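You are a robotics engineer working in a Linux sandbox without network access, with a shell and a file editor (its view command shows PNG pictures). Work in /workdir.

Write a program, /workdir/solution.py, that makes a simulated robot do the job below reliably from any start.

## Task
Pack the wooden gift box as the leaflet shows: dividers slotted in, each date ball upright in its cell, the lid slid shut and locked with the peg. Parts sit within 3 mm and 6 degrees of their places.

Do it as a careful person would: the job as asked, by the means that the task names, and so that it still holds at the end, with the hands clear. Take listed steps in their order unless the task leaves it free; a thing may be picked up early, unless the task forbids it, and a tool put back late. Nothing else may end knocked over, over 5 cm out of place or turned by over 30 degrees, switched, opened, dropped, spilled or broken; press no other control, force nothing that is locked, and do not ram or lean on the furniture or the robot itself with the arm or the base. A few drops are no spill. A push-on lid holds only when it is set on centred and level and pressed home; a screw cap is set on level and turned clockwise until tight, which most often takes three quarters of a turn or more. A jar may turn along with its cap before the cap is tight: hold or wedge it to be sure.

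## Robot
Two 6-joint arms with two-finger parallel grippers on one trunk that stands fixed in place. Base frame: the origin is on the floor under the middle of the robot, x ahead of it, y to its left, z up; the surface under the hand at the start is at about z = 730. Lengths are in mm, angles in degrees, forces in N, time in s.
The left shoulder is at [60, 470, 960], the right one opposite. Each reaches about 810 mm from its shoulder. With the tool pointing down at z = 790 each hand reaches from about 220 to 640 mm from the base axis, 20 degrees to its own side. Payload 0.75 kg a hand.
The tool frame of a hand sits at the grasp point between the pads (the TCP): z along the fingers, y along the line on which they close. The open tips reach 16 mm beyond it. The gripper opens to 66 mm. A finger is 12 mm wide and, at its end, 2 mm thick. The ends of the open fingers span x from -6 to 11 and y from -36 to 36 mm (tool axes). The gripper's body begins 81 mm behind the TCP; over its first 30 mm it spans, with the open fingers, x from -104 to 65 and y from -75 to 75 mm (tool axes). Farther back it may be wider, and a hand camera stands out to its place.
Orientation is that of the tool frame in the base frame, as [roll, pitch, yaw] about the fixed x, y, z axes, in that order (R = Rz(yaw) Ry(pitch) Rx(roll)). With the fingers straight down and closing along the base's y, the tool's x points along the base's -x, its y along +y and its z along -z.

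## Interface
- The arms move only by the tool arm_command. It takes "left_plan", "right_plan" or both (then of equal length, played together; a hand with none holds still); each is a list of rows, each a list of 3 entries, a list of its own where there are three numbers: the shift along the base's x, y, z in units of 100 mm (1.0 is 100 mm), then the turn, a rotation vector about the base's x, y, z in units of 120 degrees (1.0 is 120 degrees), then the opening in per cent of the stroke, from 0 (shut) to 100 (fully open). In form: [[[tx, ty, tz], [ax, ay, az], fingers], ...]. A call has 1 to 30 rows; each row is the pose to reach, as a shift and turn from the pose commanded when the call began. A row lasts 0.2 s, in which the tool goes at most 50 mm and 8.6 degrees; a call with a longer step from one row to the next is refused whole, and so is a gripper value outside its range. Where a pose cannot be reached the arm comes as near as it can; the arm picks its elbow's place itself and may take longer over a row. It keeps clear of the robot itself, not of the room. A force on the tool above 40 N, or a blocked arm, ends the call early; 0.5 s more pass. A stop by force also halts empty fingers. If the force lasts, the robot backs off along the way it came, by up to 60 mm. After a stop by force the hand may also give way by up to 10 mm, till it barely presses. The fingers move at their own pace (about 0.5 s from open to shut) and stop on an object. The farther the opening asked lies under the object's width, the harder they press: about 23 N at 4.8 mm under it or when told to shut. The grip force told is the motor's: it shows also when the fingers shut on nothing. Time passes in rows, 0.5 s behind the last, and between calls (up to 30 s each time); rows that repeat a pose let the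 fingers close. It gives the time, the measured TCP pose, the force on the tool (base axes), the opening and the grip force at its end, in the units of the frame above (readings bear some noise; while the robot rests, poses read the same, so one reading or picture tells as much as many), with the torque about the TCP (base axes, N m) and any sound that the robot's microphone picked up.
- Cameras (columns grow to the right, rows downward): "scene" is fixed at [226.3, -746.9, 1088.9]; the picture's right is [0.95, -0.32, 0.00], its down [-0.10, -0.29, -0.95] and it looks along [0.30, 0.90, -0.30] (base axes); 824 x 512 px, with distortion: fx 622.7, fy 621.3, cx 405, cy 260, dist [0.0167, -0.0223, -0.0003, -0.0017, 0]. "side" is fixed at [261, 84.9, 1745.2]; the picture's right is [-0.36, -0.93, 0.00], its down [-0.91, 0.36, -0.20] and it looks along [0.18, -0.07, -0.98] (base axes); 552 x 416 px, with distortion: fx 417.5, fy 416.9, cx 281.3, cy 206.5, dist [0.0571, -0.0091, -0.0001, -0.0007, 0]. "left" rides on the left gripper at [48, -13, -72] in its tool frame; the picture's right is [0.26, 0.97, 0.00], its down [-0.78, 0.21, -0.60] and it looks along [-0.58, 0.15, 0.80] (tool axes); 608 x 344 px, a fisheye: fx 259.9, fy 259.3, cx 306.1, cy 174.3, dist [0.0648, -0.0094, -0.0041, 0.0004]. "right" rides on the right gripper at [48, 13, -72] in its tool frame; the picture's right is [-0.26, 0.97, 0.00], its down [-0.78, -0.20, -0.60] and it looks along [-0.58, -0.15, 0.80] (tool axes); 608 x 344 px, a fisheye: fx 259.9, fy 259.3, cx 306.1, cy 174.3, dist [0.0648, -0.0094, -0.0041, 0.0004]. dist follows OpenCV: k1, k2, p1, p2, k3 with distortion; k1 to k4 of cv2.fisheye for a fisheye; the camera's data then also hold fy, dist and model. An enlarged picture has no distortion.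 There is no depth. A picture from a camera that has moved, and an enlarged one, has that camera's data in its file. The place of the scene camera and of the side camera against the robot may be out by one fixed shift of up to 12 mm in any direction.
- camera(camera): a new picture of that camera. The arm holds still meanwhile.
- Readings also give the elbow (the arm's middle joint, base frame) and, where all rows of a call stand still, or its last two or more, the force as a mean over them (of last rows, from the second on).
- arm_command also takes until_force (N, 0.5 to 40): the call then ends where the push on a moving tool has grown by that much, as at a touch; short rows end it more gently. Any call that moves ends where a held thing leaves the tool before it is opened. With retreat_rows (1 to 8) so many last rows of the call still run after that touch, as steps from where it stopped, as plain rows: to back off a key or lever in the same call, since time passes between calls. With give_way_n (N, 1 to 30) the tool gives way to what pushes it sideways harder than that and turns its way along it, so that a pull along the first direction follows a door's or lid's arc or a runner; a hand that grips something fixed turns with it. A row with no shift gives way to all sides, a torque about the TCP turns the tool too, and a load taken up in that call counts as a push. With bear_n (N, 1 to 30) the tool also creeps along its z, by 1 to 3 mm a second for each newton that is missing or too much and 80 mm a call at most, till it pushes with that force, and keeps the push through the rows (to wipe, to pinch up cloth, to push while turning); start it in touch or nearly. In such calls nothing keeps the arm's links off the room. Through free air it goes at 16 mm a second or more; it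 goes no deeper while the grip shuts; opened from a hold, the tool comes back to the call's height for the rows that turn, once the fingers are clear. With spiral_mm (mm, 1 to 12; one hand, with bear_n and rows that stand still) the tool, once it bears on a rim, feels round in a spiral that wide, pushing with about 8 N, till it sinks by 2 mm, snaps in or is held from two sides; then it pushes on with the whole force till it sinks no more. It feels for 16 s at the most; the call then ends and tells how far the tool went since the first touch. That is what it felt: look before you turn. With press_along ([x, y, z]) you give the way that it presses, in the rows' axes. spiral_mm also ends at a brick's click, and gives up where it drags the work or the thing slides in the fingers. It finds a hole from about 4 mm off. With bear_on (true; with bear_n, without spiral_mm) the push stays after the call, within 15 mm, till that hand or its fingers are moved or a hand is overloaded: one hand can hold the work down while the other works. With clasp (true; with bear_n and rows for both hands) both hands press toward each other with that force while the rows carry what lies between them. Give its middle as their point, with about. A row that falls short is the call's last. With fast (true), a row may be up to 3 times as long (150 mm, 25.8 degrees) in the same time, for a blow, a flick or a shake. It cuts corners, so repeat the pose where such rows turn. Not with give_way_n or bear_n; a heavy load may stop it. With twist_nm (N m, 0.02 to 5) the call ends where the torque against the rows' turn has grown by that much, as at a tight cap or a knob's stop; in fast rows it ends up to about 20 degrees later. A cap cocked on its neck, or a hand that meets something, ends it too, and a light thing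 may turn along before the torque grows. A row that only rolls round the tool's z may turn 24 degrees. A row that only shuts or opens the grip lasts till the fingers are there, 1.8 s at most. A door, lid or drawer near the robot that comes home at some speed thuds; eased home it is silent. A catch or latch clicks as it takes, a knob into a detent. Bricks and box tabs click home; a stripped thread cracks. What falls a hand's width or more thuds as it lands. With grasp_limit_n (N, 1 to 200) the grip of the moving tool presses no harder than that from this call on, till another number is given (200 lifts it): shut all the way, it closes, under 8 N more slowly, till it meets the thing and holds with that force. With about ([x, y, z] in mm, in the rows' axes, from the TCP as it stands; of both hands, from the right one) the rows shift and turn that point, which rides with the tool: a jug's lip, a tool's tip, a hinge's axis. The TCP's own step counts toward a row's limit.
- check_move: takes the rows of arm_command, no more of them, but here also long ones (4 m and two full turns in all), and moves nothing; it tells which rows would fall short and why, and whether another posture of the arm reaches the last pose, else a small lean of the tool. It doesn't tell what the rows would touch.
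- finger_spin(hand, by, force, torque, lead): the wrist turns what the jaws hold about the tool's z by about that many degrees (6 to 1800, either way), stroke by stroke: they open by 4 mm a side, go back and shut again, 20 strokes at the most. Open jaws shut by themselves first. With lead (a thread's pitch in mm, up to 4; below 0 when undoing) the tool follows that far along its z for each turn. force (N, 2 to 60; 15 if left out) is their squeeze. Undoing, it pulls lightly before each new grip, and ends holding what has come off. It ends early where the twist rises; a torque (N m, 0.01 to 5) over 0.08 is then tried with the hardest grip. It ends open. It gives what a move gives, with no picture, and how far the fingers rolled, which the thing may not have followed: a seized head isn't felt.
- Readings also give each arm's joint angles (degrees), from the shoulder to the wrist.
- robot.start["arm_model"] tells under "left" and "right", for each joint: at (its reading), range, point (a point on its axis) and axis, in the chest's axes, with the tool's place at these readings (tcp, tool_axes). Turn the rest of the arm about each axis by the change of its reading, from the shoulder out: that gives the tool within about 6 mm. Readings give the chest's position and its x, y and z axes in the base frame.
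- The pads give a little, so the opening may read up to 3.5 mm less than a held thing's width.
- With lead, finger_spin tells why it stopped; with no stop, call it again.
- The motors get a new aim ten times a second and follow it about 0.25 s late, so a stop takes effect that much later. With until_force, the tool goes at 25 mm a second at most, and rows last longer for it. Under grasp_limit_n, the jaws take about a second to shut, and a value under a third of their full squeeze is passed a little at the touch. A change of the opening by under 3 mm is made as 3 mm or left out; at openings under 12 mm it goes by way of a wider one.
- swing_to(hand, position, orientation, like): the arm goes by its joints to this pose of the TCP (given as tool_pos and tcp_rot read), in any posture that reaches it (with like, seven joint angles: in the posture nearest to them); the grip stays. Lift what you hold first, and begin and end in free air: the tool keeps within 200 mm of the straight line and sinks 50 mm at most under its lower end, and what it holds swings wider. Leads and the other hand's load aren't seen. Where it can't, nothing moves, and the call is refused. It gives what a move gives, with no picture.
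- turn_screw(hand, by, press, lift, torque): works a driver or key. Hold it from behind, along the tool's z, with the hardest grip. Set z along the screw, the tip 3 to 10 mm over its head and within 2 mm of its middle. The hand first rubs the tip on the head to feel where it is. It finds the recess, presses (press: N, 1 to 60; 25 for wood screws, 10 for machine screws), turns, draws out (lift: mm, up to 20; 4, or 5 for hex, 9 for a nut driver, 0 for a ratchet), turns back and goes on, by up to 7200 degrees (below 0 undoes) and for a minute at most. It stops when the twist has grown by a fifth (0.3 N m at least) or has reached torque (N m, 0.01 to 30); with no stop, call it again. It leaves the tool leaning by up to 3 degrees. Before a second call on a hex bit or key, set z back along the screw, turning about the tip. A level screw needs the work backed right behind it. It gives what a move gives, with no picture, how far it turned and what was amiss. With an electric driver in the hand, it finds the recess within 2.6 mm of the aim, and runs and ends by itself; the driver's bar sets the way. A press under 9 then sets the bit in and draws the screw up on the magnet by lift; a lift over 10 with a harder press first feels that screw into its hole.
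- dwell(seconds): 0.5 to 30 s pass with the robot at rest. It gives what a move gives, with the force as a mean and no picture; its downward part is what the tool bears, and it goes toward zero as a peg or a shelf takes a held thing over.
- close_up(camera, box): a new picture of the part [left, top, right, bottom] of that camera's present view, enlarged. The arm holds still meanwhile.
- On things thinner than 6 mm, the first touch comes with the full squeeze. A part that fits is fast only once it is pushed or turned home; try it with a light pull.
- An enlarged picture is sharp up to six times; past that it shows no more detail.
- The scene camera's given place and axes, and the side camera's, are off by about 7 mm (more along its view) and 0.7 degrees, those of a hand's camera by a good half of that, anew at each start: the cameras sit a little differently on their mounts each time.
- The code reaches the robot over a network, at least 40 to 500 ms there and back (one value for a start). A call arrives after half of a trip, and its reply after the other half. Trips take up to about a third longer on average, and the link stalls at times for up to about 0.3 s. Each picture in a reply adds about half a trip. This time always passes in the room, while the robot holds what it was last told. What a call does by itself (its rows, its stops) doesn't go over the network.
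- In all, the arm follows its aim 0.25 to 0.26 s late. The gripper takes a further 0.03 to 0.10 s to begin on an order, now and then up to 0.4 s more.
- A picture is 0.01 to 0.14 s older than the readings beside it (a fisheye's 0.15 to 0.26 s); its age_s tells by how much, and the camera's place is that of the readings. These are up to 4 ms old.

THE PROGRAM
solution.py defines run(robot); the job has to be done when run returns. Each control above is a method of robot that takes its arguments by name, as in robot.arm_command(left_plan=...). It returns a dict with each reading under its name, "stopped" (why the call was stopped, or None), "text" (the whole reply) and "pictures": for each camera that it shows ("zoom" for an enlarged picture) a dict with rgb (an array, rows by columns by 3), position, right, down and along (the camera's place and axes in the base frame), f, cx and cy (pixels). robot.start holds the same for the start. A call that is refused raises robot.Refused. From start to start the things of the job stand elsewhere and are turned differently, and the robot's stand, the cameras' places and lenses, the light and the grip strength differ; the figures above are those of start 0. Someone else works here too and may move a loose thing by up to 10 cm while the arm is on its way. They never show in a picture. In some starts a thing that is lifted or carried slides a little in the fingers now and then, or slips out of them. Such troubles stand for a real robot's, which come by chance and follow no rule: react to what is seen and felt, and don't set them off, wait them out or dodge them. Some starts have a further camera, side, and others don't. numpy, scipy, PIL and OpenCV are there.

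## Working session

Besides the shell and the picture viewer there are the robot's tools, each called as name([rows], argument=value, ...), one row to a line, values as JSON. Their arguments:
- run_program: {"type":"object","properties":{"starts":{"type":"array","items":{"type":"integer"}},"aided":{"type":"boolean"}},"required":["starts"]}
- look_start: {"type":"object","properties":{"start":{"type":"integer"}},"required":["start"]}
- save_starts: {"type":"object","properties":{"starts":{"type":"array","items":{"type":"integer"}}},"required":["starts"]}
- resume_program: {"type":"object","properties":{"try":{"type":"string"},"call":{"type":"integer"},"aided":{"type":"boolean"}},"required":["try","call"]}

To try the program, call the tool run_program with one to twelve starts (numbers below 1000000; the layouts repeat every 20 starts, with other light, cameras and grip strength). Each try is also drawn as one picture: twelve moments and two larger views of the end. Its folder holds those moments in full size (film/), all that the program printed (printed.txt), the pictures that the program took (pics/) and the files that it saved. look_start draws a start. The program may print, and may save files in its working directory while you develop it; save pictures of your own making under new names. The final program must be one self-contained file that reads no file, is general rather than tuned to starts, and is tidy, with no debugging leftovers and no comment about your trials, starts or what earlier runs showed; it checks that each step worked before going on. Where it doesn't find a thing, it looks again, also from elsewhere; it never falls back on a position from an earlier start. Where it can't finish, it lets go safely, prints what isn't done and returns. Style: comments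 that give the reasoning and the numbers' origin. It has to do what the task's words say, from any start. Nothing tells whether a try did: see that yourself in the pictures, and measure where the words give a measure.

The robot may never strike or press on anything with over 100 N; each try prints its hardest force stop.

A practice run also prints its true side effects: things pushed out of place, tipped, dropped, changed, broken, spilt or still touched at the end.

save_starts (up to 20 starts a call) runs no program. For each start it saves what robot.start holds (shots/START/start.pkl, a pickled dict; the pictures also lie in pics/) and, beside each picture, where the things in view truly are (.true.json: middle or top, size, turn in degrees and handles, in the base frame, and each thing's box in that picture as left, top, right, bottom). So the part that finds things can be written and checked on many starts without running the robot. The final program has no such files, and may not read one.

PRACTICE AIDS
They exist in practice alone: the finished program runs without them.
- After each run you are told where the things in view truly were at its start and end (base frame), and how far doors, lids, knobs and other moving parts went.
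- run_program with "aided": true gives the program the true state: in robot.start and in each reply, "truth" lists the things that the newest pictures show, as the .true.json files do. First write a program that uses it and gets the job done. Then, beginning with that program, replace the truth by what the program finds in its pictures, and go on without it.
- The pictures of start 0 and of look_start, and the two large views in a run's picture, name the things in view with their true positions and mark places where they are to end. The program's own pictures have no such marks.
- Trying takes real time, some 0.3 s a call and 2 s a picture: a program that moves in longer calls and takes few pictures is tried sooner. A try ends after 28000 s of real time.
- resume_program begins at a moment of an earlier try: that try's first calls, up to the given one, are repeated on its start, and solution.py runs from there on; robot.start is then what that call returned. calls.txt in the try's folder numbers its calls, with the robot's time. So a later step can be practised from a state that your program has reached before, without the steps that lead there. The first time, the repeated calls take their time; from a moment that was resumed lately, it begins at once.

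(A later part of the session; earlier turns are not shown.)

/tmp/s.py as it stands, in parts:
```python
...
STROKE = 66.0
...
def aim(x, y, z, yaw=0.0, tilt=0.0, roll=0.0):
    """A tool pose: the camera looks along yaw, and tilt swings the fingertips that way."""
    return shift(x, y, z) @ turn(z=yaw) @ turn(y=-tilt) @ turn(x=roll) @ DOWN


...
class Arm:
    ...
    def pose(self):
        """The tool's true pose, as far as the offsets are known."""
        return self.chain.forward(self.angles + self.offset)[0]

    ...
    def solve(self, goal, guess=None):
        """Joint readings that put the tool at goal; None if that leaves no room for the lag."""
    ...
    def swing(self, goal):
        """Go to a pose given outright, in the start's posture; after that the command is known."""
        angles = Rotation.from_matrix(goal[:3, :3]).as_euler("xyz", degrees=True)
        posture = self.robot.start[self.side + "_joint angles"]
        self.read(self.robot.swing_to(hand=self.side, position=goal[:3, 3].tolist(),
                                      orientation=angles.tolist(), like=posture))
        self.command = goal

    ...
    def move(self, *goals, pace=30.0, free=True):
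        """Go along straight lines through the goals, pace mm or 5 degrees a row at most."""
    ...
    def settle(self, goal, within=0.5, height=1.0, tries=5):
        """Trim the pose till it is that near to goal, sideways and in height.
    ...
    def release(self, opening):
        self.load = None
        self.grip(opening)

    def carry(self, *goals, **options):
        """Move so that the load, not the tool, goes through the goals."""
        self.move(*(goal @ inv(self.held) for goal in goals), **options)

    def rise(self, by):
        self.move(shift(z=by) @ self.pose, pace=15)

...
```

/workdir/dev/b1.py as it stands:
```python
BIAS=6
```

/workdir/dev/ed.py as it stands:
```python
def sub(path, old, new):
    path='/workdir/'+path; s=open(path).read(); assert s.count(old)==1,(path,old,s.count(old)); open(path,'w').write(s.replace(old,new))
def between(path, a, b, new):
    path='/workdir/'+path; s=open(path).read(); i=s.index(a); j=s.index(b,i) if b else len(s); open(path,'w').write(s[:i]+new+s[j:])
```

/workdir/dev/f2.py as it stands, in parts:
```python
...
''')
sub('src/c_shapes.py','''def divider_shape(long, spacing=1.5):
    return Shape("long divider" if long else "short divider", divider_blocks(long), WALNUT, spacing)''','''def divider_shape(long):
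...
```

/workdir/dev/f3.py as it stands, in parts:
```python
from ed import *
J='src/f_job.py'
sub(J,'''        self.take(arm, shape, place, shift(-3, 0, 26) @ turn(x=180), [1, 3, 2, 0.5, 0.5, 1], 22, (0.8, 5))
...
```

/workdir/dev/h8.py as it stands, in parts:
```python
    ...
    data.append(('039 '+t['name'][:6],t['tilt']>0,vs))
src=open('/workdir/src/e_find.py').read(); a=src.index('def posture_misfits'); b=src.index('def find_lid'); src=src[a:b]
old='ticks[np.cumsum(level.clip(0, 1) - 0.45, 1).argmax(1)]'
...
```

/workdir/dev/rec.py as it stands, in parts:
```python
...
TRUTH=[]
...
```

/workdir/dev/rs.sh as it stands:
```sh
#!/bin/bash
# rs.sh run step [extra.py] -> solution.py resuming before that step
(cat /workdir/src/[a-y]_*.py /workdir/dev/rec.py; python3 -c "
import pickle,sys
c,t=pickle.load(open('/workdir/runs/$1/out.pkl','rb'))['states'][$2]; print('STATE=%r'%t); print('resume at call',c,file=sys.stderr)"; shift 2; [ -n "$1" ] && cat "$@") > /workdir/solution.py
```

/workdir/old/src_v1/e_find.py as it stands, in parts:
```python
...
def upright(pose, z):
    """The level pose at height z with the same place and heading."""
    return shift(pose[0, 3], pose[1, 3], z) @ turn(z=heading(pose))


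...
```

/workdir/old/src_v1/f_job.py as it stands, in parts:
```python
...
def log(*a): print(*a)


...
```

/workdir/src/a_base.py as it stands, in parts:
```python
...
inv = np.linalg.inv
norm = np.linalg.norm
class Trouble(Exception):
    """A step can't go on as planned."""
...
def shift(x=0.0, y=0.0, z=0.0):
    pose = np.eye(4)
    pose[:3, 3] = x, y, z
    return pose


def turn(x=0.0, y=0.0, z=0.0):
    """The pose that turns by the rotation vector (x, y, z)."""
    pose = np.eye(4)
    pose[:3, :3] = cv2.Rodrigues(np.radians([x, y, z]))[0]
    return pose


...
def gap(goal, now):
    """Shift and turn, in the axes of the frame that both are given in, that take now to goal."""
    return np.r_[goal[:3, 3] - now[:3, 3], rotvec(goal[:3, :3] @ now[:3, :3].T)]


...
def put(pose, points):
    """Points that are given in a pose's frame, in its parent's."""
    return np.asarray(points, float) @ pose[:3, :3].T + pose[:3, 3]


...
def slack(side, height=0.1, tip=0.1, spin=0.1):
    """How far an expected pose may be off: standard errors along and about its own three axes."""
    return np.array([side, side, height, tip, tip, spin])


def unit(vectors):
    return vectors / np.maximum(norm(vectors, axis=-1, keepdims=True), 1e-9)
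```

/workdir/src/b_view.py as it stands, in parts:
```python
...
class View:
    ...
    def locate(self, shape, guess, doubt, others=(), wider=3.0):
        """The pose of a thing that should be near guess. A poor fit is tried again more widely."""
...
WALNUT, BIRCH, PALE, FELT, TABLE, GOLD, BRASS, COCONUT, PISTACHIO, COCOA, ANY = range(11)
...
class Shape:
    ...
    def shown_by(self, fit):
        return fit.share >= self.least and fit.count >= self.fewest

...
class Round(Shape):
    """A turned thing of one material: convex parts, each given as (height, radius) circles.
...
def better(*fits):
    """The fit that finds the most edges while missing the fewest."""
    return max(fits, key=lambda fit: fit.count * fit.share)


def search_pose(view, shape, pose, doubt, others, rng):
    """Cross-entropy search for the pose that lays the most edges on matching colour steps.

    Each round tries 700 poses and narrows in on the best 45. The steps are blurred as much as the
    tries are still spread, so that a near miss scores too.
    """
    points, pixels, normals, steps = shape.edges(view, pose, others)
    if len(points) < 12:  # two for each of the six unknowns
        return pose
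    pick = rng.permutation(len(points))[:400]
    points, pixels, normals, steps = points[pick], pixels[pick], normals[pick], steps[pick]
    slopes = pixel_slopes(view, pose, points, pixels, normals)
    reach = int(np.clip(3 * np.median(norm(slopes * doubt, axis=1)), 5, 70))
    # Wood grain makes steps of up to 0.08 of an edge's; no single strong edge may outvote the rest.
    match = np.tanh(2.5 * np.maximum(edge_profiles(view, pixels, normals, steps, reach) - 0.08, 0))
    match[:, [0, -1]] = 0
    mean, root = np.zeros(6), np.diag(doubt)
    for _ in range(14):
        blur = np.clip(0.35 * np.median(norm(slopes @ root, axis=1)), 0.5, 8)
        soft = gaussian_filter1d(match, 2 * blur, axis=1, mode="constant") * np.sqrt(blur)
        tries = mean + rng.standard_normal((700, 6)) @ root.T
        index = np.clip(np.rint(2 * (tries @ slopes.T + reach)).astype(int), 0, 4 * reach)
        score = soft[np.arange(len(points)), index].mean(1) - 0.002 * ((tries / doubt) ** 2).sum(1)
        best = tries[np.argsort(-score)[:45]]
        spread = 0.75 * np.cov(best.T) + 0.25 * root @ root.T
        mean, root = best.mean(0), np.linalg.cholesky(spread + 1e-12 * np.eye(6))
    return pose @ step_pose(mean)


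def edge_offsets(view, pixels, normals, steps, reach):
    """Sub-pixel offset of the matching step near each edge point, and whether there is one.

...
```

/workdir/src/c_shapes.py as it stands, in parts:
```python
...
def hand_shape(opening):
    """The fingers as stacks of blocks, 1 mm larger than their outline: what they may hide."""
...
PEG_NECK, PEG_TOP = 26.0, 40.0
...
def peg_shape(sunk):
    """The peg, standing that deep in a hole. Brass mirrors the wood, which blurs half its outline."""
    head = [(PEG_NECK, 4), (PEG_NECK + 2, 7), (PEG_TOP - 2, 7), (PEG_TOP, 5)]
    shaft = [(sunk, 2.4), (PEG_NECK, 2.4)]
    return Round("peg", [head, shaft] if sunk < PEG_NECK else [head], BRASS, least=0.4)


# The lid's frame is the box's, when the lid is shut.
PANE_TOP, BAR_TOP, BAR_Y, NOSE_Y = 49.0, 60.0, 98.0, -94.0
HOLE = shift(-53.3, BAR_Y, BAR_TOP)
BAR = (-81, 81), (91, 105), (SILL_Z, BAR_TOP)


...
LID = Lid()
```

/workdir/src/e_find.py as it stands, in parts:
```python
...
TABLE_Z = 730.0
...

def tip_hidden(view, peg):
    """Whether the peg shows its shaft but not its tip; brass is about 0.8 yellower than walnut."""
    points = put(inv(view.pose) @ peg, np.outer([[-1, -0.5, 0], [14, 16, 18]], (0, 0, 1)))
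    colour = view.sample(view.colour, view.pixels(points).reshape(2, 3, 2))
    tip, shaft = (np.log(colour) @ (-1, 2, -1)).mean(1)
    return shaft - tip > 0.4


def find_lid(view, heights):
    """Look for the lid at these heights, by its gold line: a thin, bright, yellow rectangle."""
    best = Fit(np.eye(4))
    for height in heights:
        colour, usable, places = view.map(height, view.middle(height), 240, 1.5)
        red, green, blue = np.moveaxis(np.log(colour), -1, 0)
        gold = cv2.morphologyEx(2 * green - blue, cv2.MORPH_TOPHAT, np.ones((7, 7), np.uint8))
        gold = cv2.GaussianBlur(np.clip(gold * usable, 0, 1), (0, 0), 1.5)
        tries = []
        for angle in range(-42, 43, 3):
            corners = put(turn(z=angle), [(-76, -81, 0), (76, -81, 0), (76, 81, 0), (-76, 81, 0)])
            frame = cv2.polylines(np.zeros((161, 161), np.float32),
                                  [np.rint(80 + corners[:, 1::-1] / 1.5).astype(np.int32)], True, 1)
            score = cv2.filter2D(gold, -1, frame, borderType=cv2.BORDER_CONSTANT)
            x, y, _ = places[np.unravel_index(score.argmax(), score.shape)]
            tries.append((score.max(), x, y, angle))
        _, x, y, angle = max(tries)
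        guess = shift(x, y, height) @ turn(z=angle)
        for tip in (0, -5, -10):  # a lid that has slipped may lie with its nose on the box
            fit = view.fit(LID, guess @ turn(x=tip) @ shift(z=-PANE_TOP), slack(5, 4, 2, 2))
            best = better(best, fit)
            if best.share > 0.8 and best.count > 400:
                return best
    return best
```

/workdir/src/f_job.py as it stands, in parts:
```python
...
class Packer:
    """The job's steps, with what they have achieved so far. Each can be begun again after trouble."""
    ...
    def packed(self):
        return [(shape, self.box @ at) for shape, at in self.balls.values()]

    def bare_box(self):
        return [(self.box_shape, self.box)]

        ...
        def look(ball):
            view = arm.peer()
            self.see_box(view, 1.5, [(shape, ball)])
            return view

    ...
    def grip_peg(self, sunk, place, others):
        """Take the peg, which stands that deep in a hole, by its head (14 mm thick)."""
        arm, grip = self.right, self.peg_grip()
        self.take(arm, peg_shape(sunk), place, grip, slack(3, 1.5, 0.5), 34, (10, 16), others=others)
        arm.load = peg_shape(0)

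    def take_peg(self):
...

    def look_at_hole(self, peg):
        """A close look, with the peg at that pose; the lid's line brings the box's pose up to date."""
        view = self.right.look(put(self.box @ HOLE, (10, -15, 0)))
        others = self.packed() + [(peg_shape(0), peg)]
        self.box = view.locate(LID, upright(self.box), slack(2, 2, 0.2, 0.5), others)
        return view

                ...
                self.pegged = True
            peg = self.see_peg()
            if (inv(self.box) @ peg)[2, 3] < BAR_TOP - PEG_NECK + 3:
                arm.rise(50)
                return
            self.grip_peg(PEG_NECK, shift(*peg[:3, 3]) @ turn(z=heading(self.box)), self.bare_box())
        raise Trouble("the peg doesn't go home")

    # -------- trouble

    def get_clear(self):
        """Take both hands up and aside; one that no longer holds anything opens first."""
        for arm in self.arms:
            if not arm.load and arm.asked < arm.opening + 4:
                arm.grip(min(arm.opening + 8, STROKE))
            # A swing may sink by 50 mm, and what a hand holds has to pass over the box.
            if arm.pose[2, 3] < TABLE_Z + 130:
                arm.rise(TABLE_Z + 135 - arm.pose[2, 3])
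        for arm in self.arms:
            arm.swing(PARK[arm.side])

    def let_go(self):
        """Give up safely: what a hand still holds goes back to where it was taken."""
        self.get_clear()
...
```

View /workdir/pics/m.png

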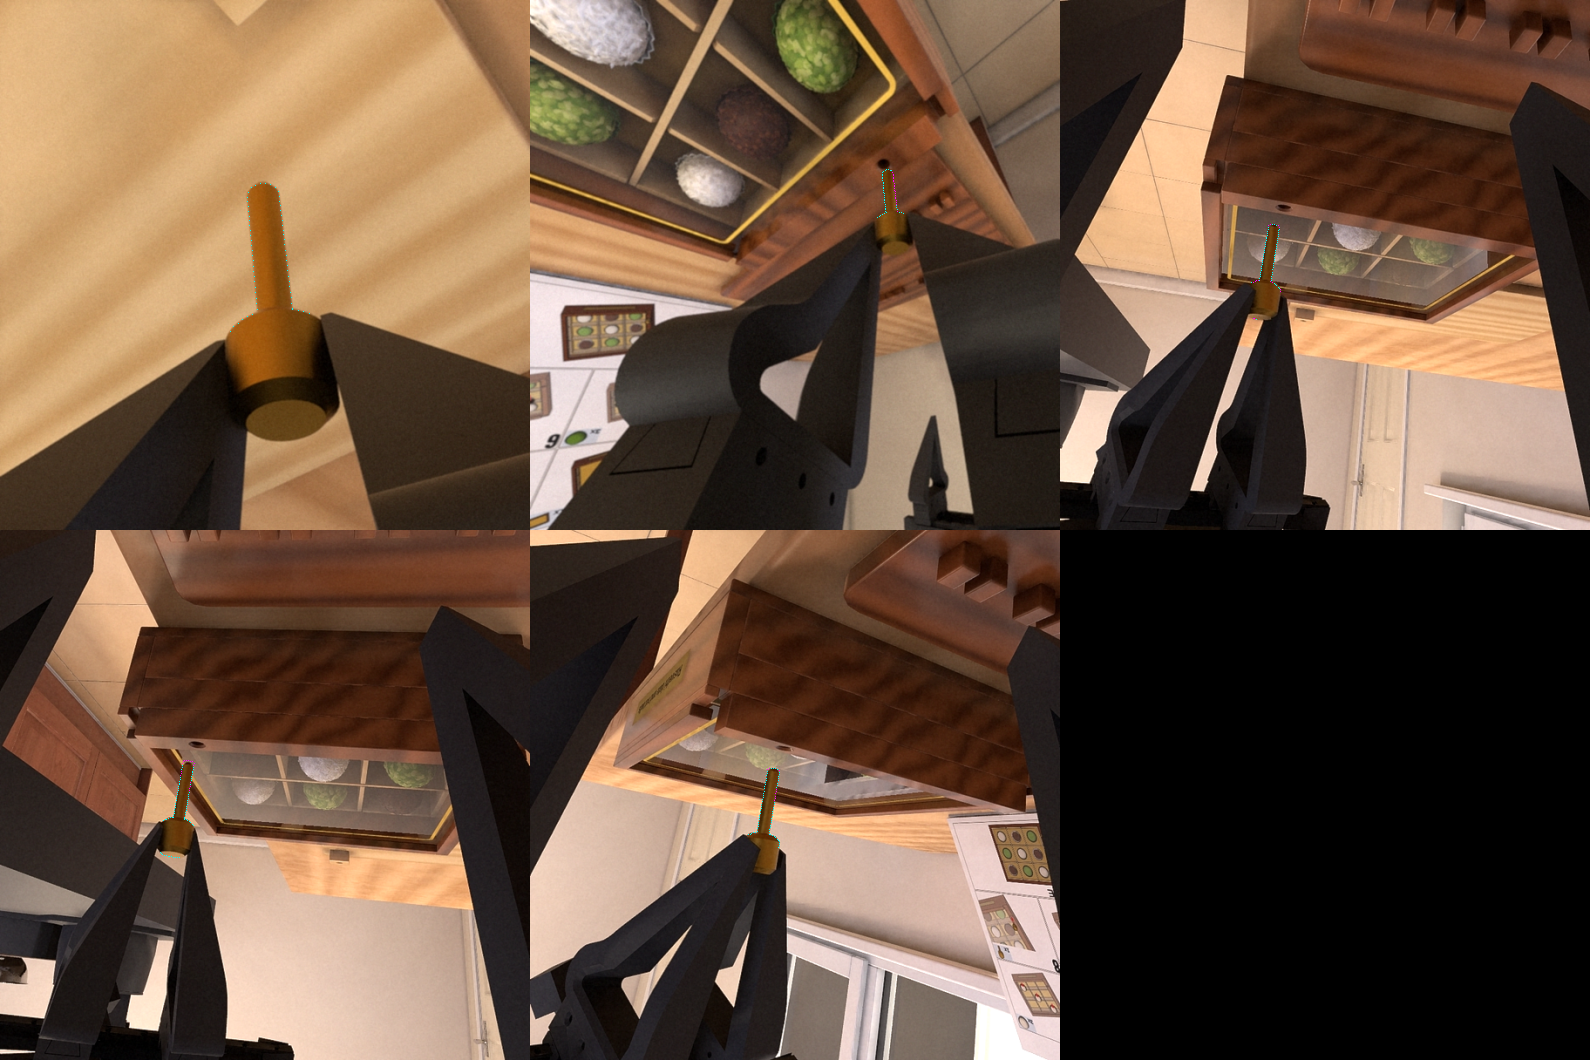

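```bash
cd /workdir && cp -r src old/src_v7b && python3 - <<'EOF'
import sys; sys.path.insert(0,'dev')
from ed import *
between('src/e_find.py','def tip_hidden','def find_lid','')
between('src/f_job.py','    def look_at_hole(self, peg):','    # -------- trouble','''    def look_at_hole(self, arm, peg):
        """A close look, and the lid's pose by that arm's reckoning; peg is the peg's pose in the lid."""
        # The left camera is twice as far off.
        view = arm.look(put(self.box @ HOLE, (20, -20, 0)), 344 if arm is self.right else 220)
        view.hands = [(hand_shape(one.opening), one.pose) for one in self.arms]
        others = self.packed() + [(PEG, self.box @ peg)]
        lid = view.locate(LID, upright(self.box), slack(2.5, 2.5, 0.3, 0.7), others)
        if arm is self.right:
            self.box = lid
        return view, lid

    def see_hole(self, arm):
        """The hole's pose in the lid as that arm's camera has it: a dark 6 mm disc under the bar's top."""
        peg = inv(self.box) @ self.right.pose @ self.right.held
        view, lid = self.look_at_hole(arm, peg)
        bore = Round("peg's hole", [[(-0.9, 3), (-0.8, 3)]], COCOA, WALNUT, least=0.4)
        return inv(lid) @ view.locate(bore, lid @ HOLE, slack(1.5), [(PEG, lid @ peg)])

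    def see_held_peg(self, holes):
        """The held peg's tip in the hole's frame; holes is what see_hole gave for each arm.

        One camera tells a distance only to some mm. But the two look at right angles to each other,
        so of each fit only the shift across its line of sight is needed.
        """
        arm = self.right
        peg = inv(self.box @ holes[arm]) @ arm.pose @ arm.held
        for one, doubt in ((self.left, slack(1.5, 1.5, 2)), (arm, slack(1, 1, 1))):
            view, lid = self.look_at_hole(one, HOLE @ peg)
            hole = lid @ holes[one]
            now = view.locate(PEG, hole @ peg, doubt, [(self.box_shape, lid)])
            sight = unit(gap(now, view.pose)[:3])
            peg = inv(hole) @ shift(*(sight * (sight @ gap(hole @ peg, now)[:3]))) @ now
        arm.held = inv(arm.pose) @ hole @ peg
        return peg[:3, 3]

    def enter_peg(self):
        """Steer the peg's tip 10 mm into the lid's hole, which has 0.6 mm of play a side."""
        arm = self.right
        if not arm.load:
            self.take_peg()
        arm.carry(upright(self.box) @ HOLE @ shift(z=40))
        for _ in range(4):
            arm.settle(upright(self.box) @ HOLE @ shift(z=30) @ inv(arm.held), 2, 3)
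            # From 18 mm up the peg doesn't hide the hole yet.
            arm.carry(upright(self.box) @ HOLE @ shift(z=18), pace=8)
            holes = {one: self.see_hole(one) for one in self.arms}
            self.see_held_peg(holes)
            arm.carry(self.box @ holes[arm] @ shift(z=7), pace=6)
            for _ in range(7):
                tip = self.see_held_peg(holes)
                if norm(tip[:2]) < 0.8 and 1.5 < tip[2] < 9:
                    break
                arm.settle(shift(*(self.box[:3, :3] @ ((0, 0, 6) - tip))) @ arm.pose, 0.2, 3, 1)
            # Stretched like this, the arm may end a push some mm short. Only a tip that has gone under
            # the bar's top is pushed again: on the bar, the peg would swing round between the pads.
            for _ in range(3):
                arm.move(shift(z=-10 - tip[2]) @ arm.pose, pace=3, free=False)
                tip = self.see_held_peg(holes)
                if tip[2] < -6:
                    return
                if norm(tip[:2]) > 1.5:
                    break
            arm.rise(25)
        raise Trouble("the peg doesn't enter the lid's hole")

    def see_peg(self):
        """How far the peg that has been let go in the lid's hole stands proud of its place."""
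        view, lid = self.look_at_hole(self.left, PEG_HOME)
        # If the lid is out, its tip stands on the sill, 12 mm short.
        fit = better(*(view.fit(PEG, lid @ PEG_HOME @ shift(z=proud), slack(0.7, 3, 1), [(self.box_shape, lid)])
                       for proud in (0, 12)))
        if not PEG.shown_by(fit):
            raise Trouble("the peg isn't seen in the lid's hole")
        return (inv(lid @ PEG_HOME) @ fit.pose)[2, 3]

    def lock(self):
        """Let the peg drop through the lid into the box. It jams if the lid is out by a mm."""
        arm = self.right
        self.left.asked = STROKE
        self.left.move(upright(self.box) @ HOLE @ aim(0, 155, 40, -90, 25))  # clear of the other hand's body
        if arm.load or not self.pegged:
            self.enter_peg()
        # So the peg first draws the lid home; the joints' friction swallows 2 mm of that.
        for aside in (0, 0, 3, -3):
            if arm.load:
                arm.move(shift(*(self.box[:3, :3] @ (aside, -4, -1))) @ arm.pose, free=False)
                arm.release(24)
                self.pegged = True
                arm.rise(50)
            proud = self.see_peg()
            if proud < 3:
                return
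            self.grip_peg(PEG_NECK, upright(self.box) @ PEG_HOME @ shift(z=proud), self.bare_box())
        raise Trouble("the peg doesn't go home")

''')
sub('src/f_job.py','arm.load = peg_shape(0)','arm.load = PEG')
sub('src/c_shapes.py','''BRASS, least=0.4)

''','''BRASS, least=0.4)


PEG = peg_shape(0)
''')
sub('src/c_shapes.py','''HOLE = shift(-53.3, BAR_Y, BAR_TOP)
''','''HOLE = shift(-53.3, BAR_Y, BAR_TOP)
PEG_HOME = HOLE @ shift(z=-PEG_NECK)
''')
EOF
sed -n 112,128p src/c_shapes.py
cat > dev/ptruth.py <<'EOF'

_shp=Packer.see_held_peg
def shp_(self,holes):
    tip=_shp(self,holes); T={t['name']:t for t in TRUTH}; tr=''
    if 'brass peg' in T and 'sliding window lid' in T:
        l=T['sliding window lid']; L=shift(*l['centre'][:2],730)@turn(z=(l['yaw']+45)%90-45)@shift(y=-5.5)@HOLE
        tr='truth',put(inv(L),T['brass peg']['centre'])-(0,0,20),T['brass peg']['tilt']
    log('TIP',tip,'lean',gap(inv(self.box)@self.right.pose@self.right.held,np.eye(4))[3:],tr); return tip
Packer.see_held_peg=shp_
EOF
dev/rs.sh 050_start121 19 dev/ptruth.py
```

```text
        inside = 18.5 ** 2 - middle @ middle + nearest ** 2
        hit = (inside > 0) & (nearest > 0)
        return np.where(hit, ANY, self.ground), np.where(hit, nearest - np.sqrt(np.abs(inside)), 1e5)


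def peg_shape(sunk):
    """The peg, standing that deep in a hole. Brass mirrors the wood, which blurs half its outline."""
    head = [(PEG_NECK, 4), (PEG_NECK + 2, 7), (PEG_TOP - 2, 7), (PEG_TOP, 5)]
    shaft = [(sunk, 2.4), (PEG_NECK, 2.4)]
    return Round("peg", [head, shaft] if sunk < PEG_NECK else [head], BRASS, least=0.4)


PEG = peg_shape(0)

# The lid's frame is the box's, when the lid is shut.
PANE_TOP, BAR_TOP, BAR_Y, NOSE_Y = 49.0, 60.0, 98.0, -94.0
HOLE = shift(-53.3, BAR_Y, BAR_TOP)resume at call 587
```

resume_program(try="050_start121", call=587, aided=true)

```text
start 121: the program ran to its end; ended at 1110 s after 54 calls; force stops 0; side effects: none; picture: runs/055_start121/film.png
truly, at the start (base frame, mm): wooden gift box middle [535.0, 36.0, 757.0], turned -88.0 degrees; long divider middle [397.0, 274.0, 752.0], turned -89.0 degrees; short divider middle [333.0, 273.0, 752.0], turned -89.0 degrees; long divider middle [429.0, 274.0, 752.0], turned -89.0 degrees; short divider middle [365.0, 273.0, 752.0], turned -89.0 degrees; coconut date ball middle [443.0, -145.0, 756.0], turned -88.0 degrees; coconut date ball middle [445.0, -215.0, 756.0], turned -88.0 degrees; coconut date ball middle [447.0, -285.0, 756.0], turned -88.0 degrees; pistachio date ball middle [518.0, -143.0, 756.0], turned -88.0 degrees; pistachio date ball middle [520.0, -213.0, 756.0], turned -88.0 degrees; pistachio date ball middle [522.0, -283.0, 756.0], turned -88.0 degrees; cocoa date ball middle [593.0, -141.0, 756.0], turned -88.0 degrees; cocoa date ball middle [595.0, -211.0, 756.0], turned -88.0 degrees; cocoa date ball middle [597.0, -281.0, 756.0], turned -88.0 degrees; sliding window lid middle [548.0, 276.0, 757.0], turned -89.0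 degrees; brass peg middle [382.0, -302.0, 760.0], turned -88.0 degrees
truly, at the end (base frame, mm): wooden gift box middle [372.0, 25.0, 757.0], turned -90.0 degrees; long divider middle [346.0, 23.0, 748.0], turned -90.0 degrees; short divider middle [372.0, 52.0, 748.0], turned 0.0 degrees; long divider middle [398.0, 23.0, 748.0], turned -90.0 degrees; short divider middle [372.0, -7.0, 748.0], turned 0.0 degrees; coconut date ball middle [320.0, -36.0, 752.0], turned -89.0 degrees; coconut date ball middle [373.0, 23.0, 752.0], turned -123.0 degrees; coconut date ball middle [426.0, 82.0, 752.0], turned -105.0 degrees; pistachio date ball middle [426.0, 23.0, 752.0], turned -124.0 degrees; pistachio date ball middle [373.0, -37.0, 752.0], turned -29.0 degrees; pistachio date ball middle [319.0, 82.0, 752.0], turned -90.0 degrees; cocoa date ball middle [372.0, 82.0, 752.0], turned -78.0 degrees; cocoa date ball middle [319.0, 22.0, 752.0], turned -108.0 degrees; cocoa date ball middle [425.0, -36.0, 752.0], turned -147.0 degrees; sliding window lid middle [372.0, 28.0, 783.0], turned -90.0 degrees; brass peg middle [319.0, 120.0, 784.0], turned -83.0 degrees
```

```bash
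cd /workdir && grep -v "^[0-9]* TRUTHS" runs/055_start121/log.txt | cut -c1-200 | tail -n +16
```

```text
602   move r follow__<move [318.3 122.3 865.8] by 6.7 miss [-0.7 -1.5 -6.1] F [-3.2 -7.9 -2.9]
603   move r follow__<move [318.3 122.3 865.8] by 6.3 miss [-0.8  0.6 -4.6] F [ 3.9  9.3 -2.4]
604   move r follow__<move [318.3 122.3 865.8] by 4.7 miss [-1.3 -0.8 -2.9] F [ 2.5  5.5 -3.2]
605   move r follow__<move [318.3 122.3 853.8] by 9.3 miss [-1.3 -0.3  2.2] F [ -6.2 -13.3  -2.3]
606 #4 look_at_hole<see_hole lid 0.70 404 [-0.2 -1.5 -2.8  0.1 -0.2  0. ] @ [371.8  24.6 727.2]
606 #5 see_hole<enter_peg peg's_hole 0.41 29 [ 0.1  2.4 -0.   0.   0.  -0. ] @ [318.9 125.1 787.2]
606 #6 see_hole<enter_peg peg's_hole 0.44 31 [ 0.3  2.6 -0.   0.   0.  -0. ] @ [319.1 125.3 787.2]
607 #7 look_at_hole<see_hole lid 0.80 292 [-0.2  0.1  1.2  0.1 -0.2 -0.2] @ [371.8  26.2 731.2]
607 #8 see_hole<enter_peg peg's_hole 0.90 63 [ 1.1  0.4  0.   0.  -0.  -0. ] @ [320.3 124.9 791.2]
608 #9 look_at_hole<see_held_peg lid 0.76 440 [ 0.1 -2.4 -4.2  0.2 -0.3  0.2] @ [371.9  23.8 727. ]
608 #10 see_held_peg<shp_ peg 0.80 63 [-1.  -1.   1.8 -0.   1.  -0. ] @ [315.4 122.4 807.7]
609 #11 look_at_hole<see_held_peg lid 0.82 301 [-0.  -0.4 -0.  -0.  -0.1  0.1] @ [371.8  25.8 731.2]
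609 #12 see_held_peg<shp_ peg 0.59 38 [ 0.  -0.1 -0.4 -0.  -0.8  0. ] @ [316.8 123.  811.4]
609 #13 see_held_peg<shp_ peg 0.60 41 [ 1.7  1.  -2.4  1.  -0.6 -0. ] @ [318.4 124.  809.4]
609 TIP [-3.5 -1.8 20.6] lean [-0.3  0.6  0.1] ('truth', array([-1.7, -0.5, 21. ]), 2)
610   move r follow__<move [320.1 123.5 842.4] by 14.0 miss [ 2.  -1.4 -1. ] F [ 3.3  8.2 -2.5]
611 #14 look_at_hole<see_held_peg lid 0.75 414 [ 0.  -2.1 -4.1  0.2 -0.2  0.1] @ [371.8  23.7 727. ]
611 #15 see_held_peg<shp_ peg 0.83 64 [-0.  -1.1 -0.1 -1.3  0.9 -0. ] @ [320.8 121.6 793.1]
612 #16 look_at_hole<see_held_peg lid 0.75 265 [-0.1  0.2  0.6 -0.2 -0.1 -0.1] @ [371.7  26.  731.7]
612 #17 see_held_peg<shp_ peg 0.72 47 [ 0.5 -0.2 -1.1  1.1 -1.1  0. ] @ [322.6 123.4 796.5]
612 TIP [ 2.  -2.2  5.8] lean [-0.2 -0.1  0.1] ('truth', array([ 3.3, -0.5,  6. ]), 1)
613   move r follow__<settle [320.1 124.3 842. ] by 3.0 miss [ 0.8 -0.4  0.7] F [-2.3 -6.2 -2.6]
614 #18 look_at_hole<see_held_peg lid 0.72 408 [ 0.1 -2.1 -4.8  0.2 -0.2  0.2] @ [371.8  23.9 726.9]
614 #19 see_held_peg<shp_ peg 0.84 66 [-0.2 -1.2 -0.1 -1.   1.4 -0. ] @ [319.3 123.  794. ]
615 #20 look_at_hole<see_held_peg lid 0.76 270 [ 0.1  0.2  0.4 -0.2 -0.1 -0. ] @ [371.7  26.2 732.1]
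615 #21 see_held_peg<shp_ peg 0.56 36 [ 0.2  0.1 -0.9  0.9 -0.4  0. ] @ [321.  125.1 798.2]
615 #22 see_held_peg<shp_ peg 0.78 51 [ 2.1  2.6 -3.9  0.3 -0.   0. ] @ [322.9 127.5 795.1]
615 TIP [ 0.5 -0.6  7.1] lean [-0.7  1.2 -0. ] ('truth', array([2.3, 1.5, 7. ]), 1)
616   move r follow__<settle [320.3 124.5 842.9] by 0.8 miss [-0.3  1.7  2.7] F [ -5.3 -12.9  -1.3]
617 #23 look_at_hole<see_held_peg lid 0.71 411 [-0.1 -1.5 -5.2  0.1 -0.3  0.2] @ [371.6  24.7 726.9]
617 #24 see_held_peg<shp_ peg 0.83 65 [-0.1 -1.3  0.4 -0.1 -0.1  0. ] @ [318.3 125.9 797.2]
618 #25 look_at_hole<see_held_peg lid 0.86 363 [ 0.3 -0.  -0.9  0.  -0.   0. ] @ [372.1  26.1 731.2]
618 #26 see_held_peg<shp_ peg 0.65 41 [ 0.1  0.5 -0.2  0.4 -0.2 -0. ] @ [320.4 127.1 801.8]
618 TIP [-0.5  1.9 10.9] lean [0.  0.8 0. ] ('truth', array([ 1.3,  3.5, 10. ]), 1)
619   move r follow__<move [320.4 124.3 840.6] by 5.3 miss [0.  3.6 5.8] F [ 3.5  7.  -0.1]
620 #27 look_at_hole<see_held_peg lid 0.70 405 [-0.5 -0.9 -4.3  0.1 -0.2  0.1] @ [371.5  25.2 726.9]
620 #28 see_held_peg<shp_ peg 0.83 65 [ 0.2 -1.1 -0.4 -1.1  0.1 -0. ] @ [319.1 128.6 798.3]
621 #29 look_at_hole<see_held_peg lid 0.82 340 [-0.1  0.2  0.6  0.  -0.   0.2] @ [372.   26.3 731.9]
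621 #30 see_held_peg<shp_ peg 0.48 30 [-0.4  0.2 -0.4  0.  -0.5 -0. ] @ [320.3 129.2 803.3]
621 #31 see_held_peg<shp_ peg 0.63 43 [ 1.2  2.3 -3.   3.4 -0.2  0. ] @ [321.9 131.2 800.6]
621 TIP [-0.1  3.9 11.6] lean [ 2.8  0.4 -0. ] ('truth', array([ 2.3,  5.5, 10. ]), 1)
622   move r follow__<move [320.5 123.9 840.9] by 6.8 miss [-0.1  1.  -2. ] F [-0.5 -2.9 -2.8]
623 #32 look_at_hole<see_held_peg lid 0.76 406 [-0.4 -2.2 -5.   0.2 -0.1  0.1] @ [371.6  24.1 726.9]
623 #33 see_held_peg<shp_ peg 0.80 63 [ 0.9 -0.4 -1.  -1.6  0.4 -0. ] @ [319.3 125.3 790.1]
624 #34 look_at_hole<see_held_peg lid 0.78 329 [-1.3  0.3 -0.8 -0.3  0.2 -0.2] @ [370.7  26.6 731.1]
624 #35 see_held_peg<shp_ peg 0.61 39 [ 0.7  0.2 -0.2  0.4 -0.4  0. ] @ [321.  127.5 793.8]
624 #36 see_held_peg<shp_ peg 0.72 47 [ 2.2  1.9 -2.2  0.3 -1.2  0. ] @ [322.5 129.3 791.8]
624 TIP [1.3 1.4 3.6] lean [ 1.7 -0.2 -0.1] ('truth', array([2.3, 2.5, 3. ]), 1)
625   move r follow__<move [319.  123.5 841.3] by 3.1 miss [0.5 1.6 1.7] F [ 5.5 12.  -1.5]
626 #37 look_at_hole<see_held_peg lid 0.67 384 [ 0.8 -1.2 -4.2  0.1 -0.2  0.2] @ [371.5  25.4 726.9]
626 #38 look_at_hole<see_held_peg lid 0.76 434 [ 1.1 -3.9 -4.7  0.2 -0.5  0.3] @ [371.8  22.7 726.4]
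626 #39 see_held_peg<shp_ peg 0.81 64 [-1.2 -1.1 -0.1 -1.1  1.2 -0. ] @ [318.2 126.8 794.6]
627 #40 look_at_hole<see_held_peg lid 0.77 313 [ 1.3 -0.3  1.1 -0.1 -0.   0.1] @ [372.   26.3 732.2]
627 #41 see_held_peg<shp_ peg 0.59 37 [-0.1  0.1 -0.6  0.5 -0.  -0. ] @ [319.9 127.  799.4]
627 #42 see_held_peg<shp_ peg 0.76 50 [ 1.3  1.9 -3.1  0.9  0.7 -0. ] @ [321.4 128.9 796.9]
627 TIP [-0.8  1.5  7.7] lean [ 1.8  1.4 -0.1] ('truth', array([1.3, 2.5, 7. ]), 1)
628   move r follow__<settle [320.3 123.6 842.4] by 1.8 miss [-1.3  0.2 -0.5] F [ 1.1  4.  -3.2]
629 #43 look_at_hole<see_held_peg lid 0.75 422 [-0.5 -2.5 -5.5  0.2 -0.2  0.2] @ [371.6  23.8 726.7]
629 #44 see_held_peg<shp_ peg 0.84 66 [ 0.3 -0.9 -0.2 -0.5 -0.5  0. ] @ [317.4 123.3 793.3]
630 #45 look_at_hole<see_held_peg lid 0.79 334 [-0.1  0.1 -0.4 -0.1  0.   0. ] @ [371.9  26.4 731.8]
630 #46 see_held_peg<shp_ peg 0.71 45 [ 0.1  0.1 -0.4  0.2  0.   0. ] @ [319.5 125.4 797.9]
630 TIP [-1.2 -0.2  6.6] lean [ 1.1  1.1 -0.1] ('truth', array([0.3, 1.5, 6. ]), 1)
631   move r follow__<settle [320.2 124.  842.3] by 1.2 miss [ 1.5 -0.6 -0.3] F [ 6.8 15.1 -1.6]
632   move r follow__<move [321.7 123.4 825.4] by 16.6 miss [-1.4 -0.2 -2. ] F [ 0.7  4.1 -1.8]
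633 #47 look_at_hole<see_held_peg lid 0.74 326 [-0.3 -4.  -5.1  0.4 -0.1  0.4] @ [371.6  22.5 726.7]
633 #48 see_held_peg<shp_ peg 0.89 40 [ 0.5  0.6 -1.7 -0.9 -0.7  0. ] @ [319.  122.6 773.7]
634 #49 look_at_hole<see_held_peg lid 0.75 302 [-0.5 -0.4  0.  -0.1  0.1 -0.1] @ [371.4  26.  731.9]
634 #50 see_held_peg<shp_ peg 0.90 28 [-0.   0.1  0.  -0.2 -0.2  0. ] @ [321.1 125.2 778.3]
634 TIP [  0.7   0.2 -13.5] lean [0.2 0.  0.3] ('truth', array([  0.7,   0.6, -12. ]), 1)
635   move r follow__<move [320.3 119.2 822.4] by 4.1 miss [-2.1  1.1 -1. ] F [ 1.   4.8 -2.4]
636 grip right 24 -> 23.8 0.1
637   move r follow__<move [318.1 120.3 871.5] by 50.0 miss [ 1.3 -0.1 -0.5] F [ 2.1  6.8 -0.7]
638 #51 look_at_hole<see_peg lid 0.69 403 [-0.7 -2.2 -4.9  0.1 -0.   0.7] @ [370.7  23.8 727. ]
638 #52 see_peg<lock peg 0.92 59 [-0.2 -0.1 -0.2 -0.1 -0.2  0. ] @ [316.9 121.5 760.9]
638 #53 see_peg<lock peg 0.16 13 [-0.   0.1 -3.5 -0.1 -0.3 -0. ] @ [317.1 121.6 769.6]
641 RESULT box [372.0, 25.0] 0.0 coco+0+0 1.0,0.5,0 | coco+0+1 0.0,0.5,0 | coco+1+1 1.0,0.5,0 | coco+1-1 0.0,0.5,0 | coco-1+0 0.0,-0.5,0 | coco-1-1 1.0,0.5,0 | lid 0.0,0.0,0 | long -0.5,0.5,0 | long 0
```

```bash
cd /workdir && python3 - <<'EOF'
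import sys; sys.path.insert(0,'dev')
from ed import *
between('src/f_job.py','''            for _ in range(7):
                tip = self.see_held_peg(holes)''','''            arm.rise(25)''','''            for _ in range(14):
                tip = self.see_held_peg(holes)
                if tip[2] < -6:
                    return
                # A funnel at the hole's mouth takes up 1.6 mm. Beside it a long push would swing the
                # peg round between the pads, so the first one ends just under the bar's top.
                if norm(tip[:2]) < (0.9 if tip[2] > 1 else 1.6) and tip[2] < 10:
                    arm.move(shift(z=(-4 if tip[2] > 1 else -10) - tip[2]) @ arm.pose, pace=3, free=False)
                elif tip[2] > 1:
                    error = (0, 0, np.clip(tip[2], 5, 7)) - tip
                    arm.settle(shift(*(self.box[:3, :3] @ error)) @ arm.pose, 0.2, 3, 1)
                else:
                    break
''')
sub('src/f_job.py','''            if arm.pose[2, 3] < TABLE_Z + 130:
                arm.rise(TABLE_Z + 135 - arm.pose[2, 3])
''','''            if arm.pose[2, 3] < TABLE_Z + 130:
                up = shift(z=TABLE_Z + 135 - arm.pose[2, 3]) @ arm.pose
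                if arm.solve(up) is None:  # at the end of its reach an arm rises only by drawing in
                    arm.swing(shift(*(40 * unit(arm.chain.points[1] - up[:3, 3]))) @ up)
                else:
                    arm.move(up, pace=15)
''')
EOF
cat > dev/miss.py <<'EOF'

# test: during the first attempts the hole is believed to lie MISS beside its true place
_sh=Packer.see_hole; N=[0]
def sh_(self,arm):
    h=_sh(self,arm); k=N[0]//2; N[0]+=1
    return shift(*MISS[k])@h if k<len(MISS) else h
Packer.see_hole=sh_
_sp2=Packer.see_held_peg
EOF
echo "MISS=[(4.5,0),(0,-4.5)]" > dev/b1.py; dev/rs.sh 050_start121 19 dev/ptruth.py dev/miss.py dev/b1.py
```

```text
resume at call 587
```

resume_program(try="050_start121", call=587, aided=true)

```text
start 121: the program ran to its end; ended at 1146 s after 82 calls; force stops 0; side effects: none; picture: runs/056_start121/film.png
truly, at the start (base frame, mm): wooden gift box middle [535.0, 36.0, 757.0], turned -88.0 degrees; long divider middle [397.0, 274.0, 752.0], turned -89.0 degrees; short divider middle [333.0, 273.0, 752.0], turned -89.0 degrees; long divider middle [429.0, 274.0, 752.0], turned -89.0 degrees; short divider middle [365.0, 273.0, 752.0], turned -89.0 degrees; coconut date ball middle [443.0, -145.0, 756.0], turned -88.0 degrees; coconut date ball middle [445.0, -215.0, 756.0], turned -88.0 degrees; coconut date ball middle [447.0, -285.0, 756.0], turned -88.0 degrees; pistachio date ball middle [518.0, -143.0, 756.0], turned -88.0 degrees; pistachio date ball middle [520.0, -213.0, 756.0], turned -88.0 degrees; pistachio date ball middle [522.0, -283.0, 756.0], turned -88.0 degrees; cocoa date ball middle [593.0, -141.0, 756.0], turned -88.0 degrees; cocoa date ball middle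 [595.0, -211.0, 756.0], turned -88.0 degrees; cocoa date ball middle [597.0, -281.0, 756.0], turned -88.0 degrees; sliding window lid middle [548.0, 276.0, 757.0], turned -89.0 degrees; brass peg middle [382.0, -302.0, 760.0], turned -88.0 degrees
truly, at the end (base frame, mm): wooden gift box middle [372.0, 26.0, 757.0], turned -90.0 degrees; long divider middle [346.0, 24.0, 748.0], turned -90.0 degrees; short divider middle [372.0, 53.0, 748.0], turned 0.0 degrees; long divider middle [398.0, 23.0, 748.0], turned -90.0 degrees; short divider middle [372.0, -6.0, 748.0], turned 0.0 degrees; coconut date ball middle [320.0, -36.0, 752.0], turned -90.0 degrees; coconut date ball middle [373.0, 24.0, 752.0], turned -123.0 degrees; coconut date ball middle [426.0, 82.0, 752.0], turned -105.0 degrees; pistachio date ball middle [426.0, 23.0, 752.0], turned -124.0 degrees; pistachio date ball middle [373.0, -36.0, 752.0], turned -29.0 degrees; pistachio date ball middle [319.0, 83.0, 752.0], turned -90.0 degrees; cocoa date ball middle [373.0, 83.0, 752.0], turned -78.0 degrees; cocoa date ball middle [319.0, 23.0, 752.0], turned -108.0 degrees; cocoa date ball middle [425.0, -36.0, 752.0], turned -147.0 degrees; sliding window lid middle [372.0, 29.0, 783.0], turned -90.0 degrees; brass peg middle [319.0, 121.0, 784.0], turned -88.0 degrees
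```

```bash
cd /workdir && grep -E "TIP|PRINT|STOP|see_hole<e|<enter_peg|move r|see_peg<" runs/056_start121/log.txt | grep -v "look_at" | cut -c1-140 | tail -n +9
```

```text
601   move r follow__<move [318.6 122.9 866. ] by 4.6 miss [-0.4 -0.9 -3.8] F [0.7 1.2 0.3]
602   move r follow__<move [318.6 122.9 866. ] by 3.9 miss [-0.3 -1.  -3.1] F [-2.6 -7.  -1.1]
603   move r follow__<settle [318.6 123.  863.5] by 1.3 miss [-0.9 -0.9 -0.1] F [-2.2 -3.8  0.5]
604   move r follow__<move [318.6 122.9 854. ] by 9.4 miss [-1.8  0.7 -0.9] F [-1.9 -3.7 -0.8]
608 TIP [-7.  -0.9 17.4] lean [ 0.4 -0.1  0.1] ('truth', array([-2.7,  0.5, 17. ]), 2)
609   move r follow__<move [323.9 124.8 842.8] by 12.7 miss [-1.  -0.3 -0.8] F [-0.8 -1.7  0.3]
611 TIP [-2.4 -1.   5.8] lean [-1.   1.1 -0.4] ('truth', array([4.3, 1.5, 6. ]), 3)
612   move r follow__<settle [325.3 125.4 842.9] by 2.7 miss [1.3 0.9 0.8] F [4.  7.  0.5]
614 TIP [1.2 0.6 7.3] lean [-0.1  1.2 -0.4] ('truth', array([7.3, 2.5, 7. ]), 2)
615   move r follow__<settle [325.4 125.7 843.1] by 1.4 miss [ 0.9 -0.4  0.1] F [-3.4 -7.4 -0.5]
617 TIP [ 1.2 -0.4  7.2] lean [-0.7  0.4 -0.5] ('truth', array([7.3, 2.5, 7. ]), 2)
618   move r follow__<settle [325.  125.7 843.2] by 1.3 miss [-0.1  0.1  0.9] F [ -6.8 -16.5  -1.6]
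620 TIP [-0.6  0.4  8.2] lean [-1.1  1.4 -0.6] ('truth', array([5.3, 2.5, 8. ]), 2)
621   move r follow__<move [324.9 125.8 831.9] by 12.2 miss [-0.   1.2  5.1] F [-2.2 -7.   2.4]
623 TIP [-0.2  1.5  0.5] lean [-1.2  0.7 -0.5] ('truth', array([6.3, 3.5, 0. ]), 2)
624   move r follow__<move [324.9 126.9 826.5] by 10.5 miss [ 1.5  3.3 10. ] F [ -5.1 -13.8   4.2]
626 TIP [1.4 5.5 0.1] lean [-2.5  0.9 -0.3] ('truth', array([7.3, 7.5, 0. ]), 2)
627   move r follow__<move [326.3 130.3 861.4] by 25.0 miss [ 0.8  1.5 -6.4] F [ 9.2 21.7 -2.5]
628   move r follow__<move [318.7 121.9 866.4] by 17.2 miss [ 0.6 -0.1 -4. ] F [ 3.2  9.4 -2. ]
629   move r follow__<move [318.7 121.9 866.4] by 4.0 miss [ 0.  -0.6 -0.2] F [ 1.   2.3 -3.7]
630   move r follow__<move [318.7 121.9 854.4] by 11.8 miss [-0.4  0.5  3.6] F [ 0.1  1.  -1.3]
634 TIP [-0.9  3.6 21.9] lean [ 0.6  0.3 -0.1] ('truth', array([-0.7,  0.5, 22. ]), 2)
635   move r follow__<move [318.9 119.2 843.1] by 15.2 miss [-0.9  1.7  1.5] F [ 3.8 10.6 -0.1]
637 TIP [-2.5  2.3  9. ] lean [ 2.3 -0.3  0.1] ('truth', array([-0.7, -1.5,  8. ]), 2)
638   move r follow__<settle [320.5 118.6 843.9] by 3.4 miss [-1.2 -0.2  0.7] F [ -5.7 -11.8  -2. ]
640 TIP [-0.5 -0.2  8.8] lean [ 1.7  0.8 -0.1] ('truth', array([ 1.3, -3.5,  9. ]), 1)
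641   move r follow__<move [319.2 118.4 831.8] by 12.8 miss [1.1 2.2 3.8] F [ 3.5  8.4 -0.7]
643 TIP [ 0.6  2.8 -1.3] lean [ 2.6 -0.2 -0.2] ('truth', array([ 2.3, -1.5, -1. ]), 2)
644   move r follow__<move [320.3 120.6 860.5] by 25.0 miss [-0.1 -0.9 -2.8] F [ 1.7  2.9 -1.6]
645   move r follow__<move [319.  123.6 867.2] by 10.3 miss [-0.7  1.4 -0.2] F [ 1.6  4.8 -1.5]
646   move r follow__<move [319.  123.6 855.2] by 11.9 miss [ 0.3 -0.2  2.1] F [-1.7 -4.  -1.2]
650 TIP [-0.5 -0.5 21.5] lean [-0.3 -0.2  0.2] ('truth', array([ 1.3,  0.5, 21. ]), 1)
651   move r follow__<move [320.  123.7 842.8] by 14.5 miss [1.1 1.1 1. ] F [ 4.3  9.1 -2.1]
653 TIP [1.4 0.9 8. ] lean [-0.2  0.5  0.1] ('truth', array([2.3, 2.5, 7. ]), 1)
654   move r follow__<settle [319.7 124.  843. ] by 1.8 miss [-0.3  0.3  0.2] F [ 0.8  2.9 -2.4]
656 TIP [-0.7  0.2  7.6] lean [0.5 3.3 0. ] ('truth', array([0.3, 1.5, 7. ]), 1)
657   move r follow__<move [319.4 124.3 831.7] by 11.6 miss [-0.   0.3  0.5] F [ -5.7 -12.6   0. ]
659 TIP [-0.3  0.8 -4.6] lean [ 1.1  0.8 -0. ] ('truth', array([ 1.3,  0.5, -4. ]), 1)
660   move r follow__<move [319.4 124.6 826.8] by 5.4 miss [-0.1 -0.8 -1. ] F [-1.5 -2.8 -2.9]
662 TIP [  0.4  -0.1 -11.7] lean [ 0.8  0.2 -0.2] ('truth', array([  1.3,  -0.5, -11. ]), 1)
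663   move r follow__<move [319.3 119.8 824.8] by 4.1 miss [-1.6  1.8 -2.6] F [ 8.  18.4 -2.7]
665   move r follow__<move [317.8 121.6 872.1] by 50.0 miss [-0.9 -1.9 -1.9] F [-3.2 -7.7 -2.9]
666 #91 see_peg<lock peg 0.92 59 [ 0.  -0.1  0.1 -0.1 -0.   0. ] @ [317.3 124.3 759.1]
666 #92 see_peg<lock peg 0.15 12 [ 0.1  0.  -3.  -0.  -0.2 -0. ] @ [317.4 124.4 768. ]
```

```bash
cd /workdir && echo "MISS=[(1.5,4),(-4.5,1)]" > dev/b1.py; dev/rs.sh 050_start120 19 dev/ptruth.py dev/miss.py dev/b1.py
```

```text
resume at call 538
```

resume_program(try="050_start120", call=538, aided=true)

```text
start 120: the program ran to its end; ended at 920 s after 76 calls; force stops 0; side effects: none; picture: runs/057_start120/film.png
truly, at the start (base frame, mm): wooden gift box middle [487.0, 41.0, 757.0], turned -94.0 degrees; long divider middle [408.0, 293.0, 752.0], turned -85.0 degrees; short divider middle [344.0, 287.0, 752.0], turned -85.0 degrees; long divider middle [440.0, 296.0, 752.0], turned -85.0 degrees; short divider middle [376.0, 290.0, 752.0], turned -85.0 degrees; coconut date ball middle [420.0, -154.0, 756.0], turned -88.0 degrees; coconut date ball middle [423.0, -224.0, 756.0], turned -88.0 degrees; coconut date ball middle [425.0, -294.0, 756.0], turned -88.0 degrees; pistachio date ball middle [495.0, -151.0, 756.0], turned -88.0 degrees; pistachio date ball middle [498.0, -221.0, 756.0], turned -88.0 degrees; pistachio date ball middle [500.0, -291.0, 756.0], turned -88.0 degrees; cocoa date ball middle [570.0, -148.0, 756.0], turned -88.0 degrees; cocoa date ball middle [573.0, -218.0, 756.0], turned -88.0 degrees; cocoa date ball middle [575.0, -288.0, 756.0], turned -88.0 degrees; sliding window lid middle [558.0, 307.0, 757.0], turned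 -85.0 degrees; brass peg middle [361.0, -311.0, 760.0], turned -88.0 degrees
truly, at the end (base frame, mm): wooden gift box middle [381.0, 28.0, 757.0], turned -89.0 degrees; long divider middle [355.0, 25.0, 748.0], turned -89.0 degrees; short divider middle [382.0, -4.0, 748.0], turned 1.0 degrees; long divider middle [408.0, 26.0, 748.0], turned -89.0 degrees; short divider middle [381.0, 55.0, 748.0], turned 1.0 degrees; coconut date ball middle [331.0, -34.0, 752.0], turned -89.0 degrees; coconut date ball middle [382.0, 25.0, 752.0], turned -121.0 degrees; coconut date ball middle [433.0, 85.0, 752.0], turned -102.0 degrees; pistachio date ball middle [434.0, 26.0, 752.0], turned -133.0 degrees; pistachio date ball middle [383.0, -34.0, 752.0], turned -26.0 degrees; pistachio date ball middle [326.0, 83.0, 752.0], turned -88.0 degrees; cocoa date ball middle [380.0, 85.0, 752.0], turned -79.0 degrees; cocoa date ball middle [327.0, 25.0, 752.0], turned -112.0 degrees; cocoa date ball middle [436.0, -31.0, 752.0], turned -105.0 degrees; sliding window lid middle [381.0, 31.0, 783.0], turned -89.0 degrees; brass peg middle [326.0, 122.0, 784.0], turned -96.0 degrees
```

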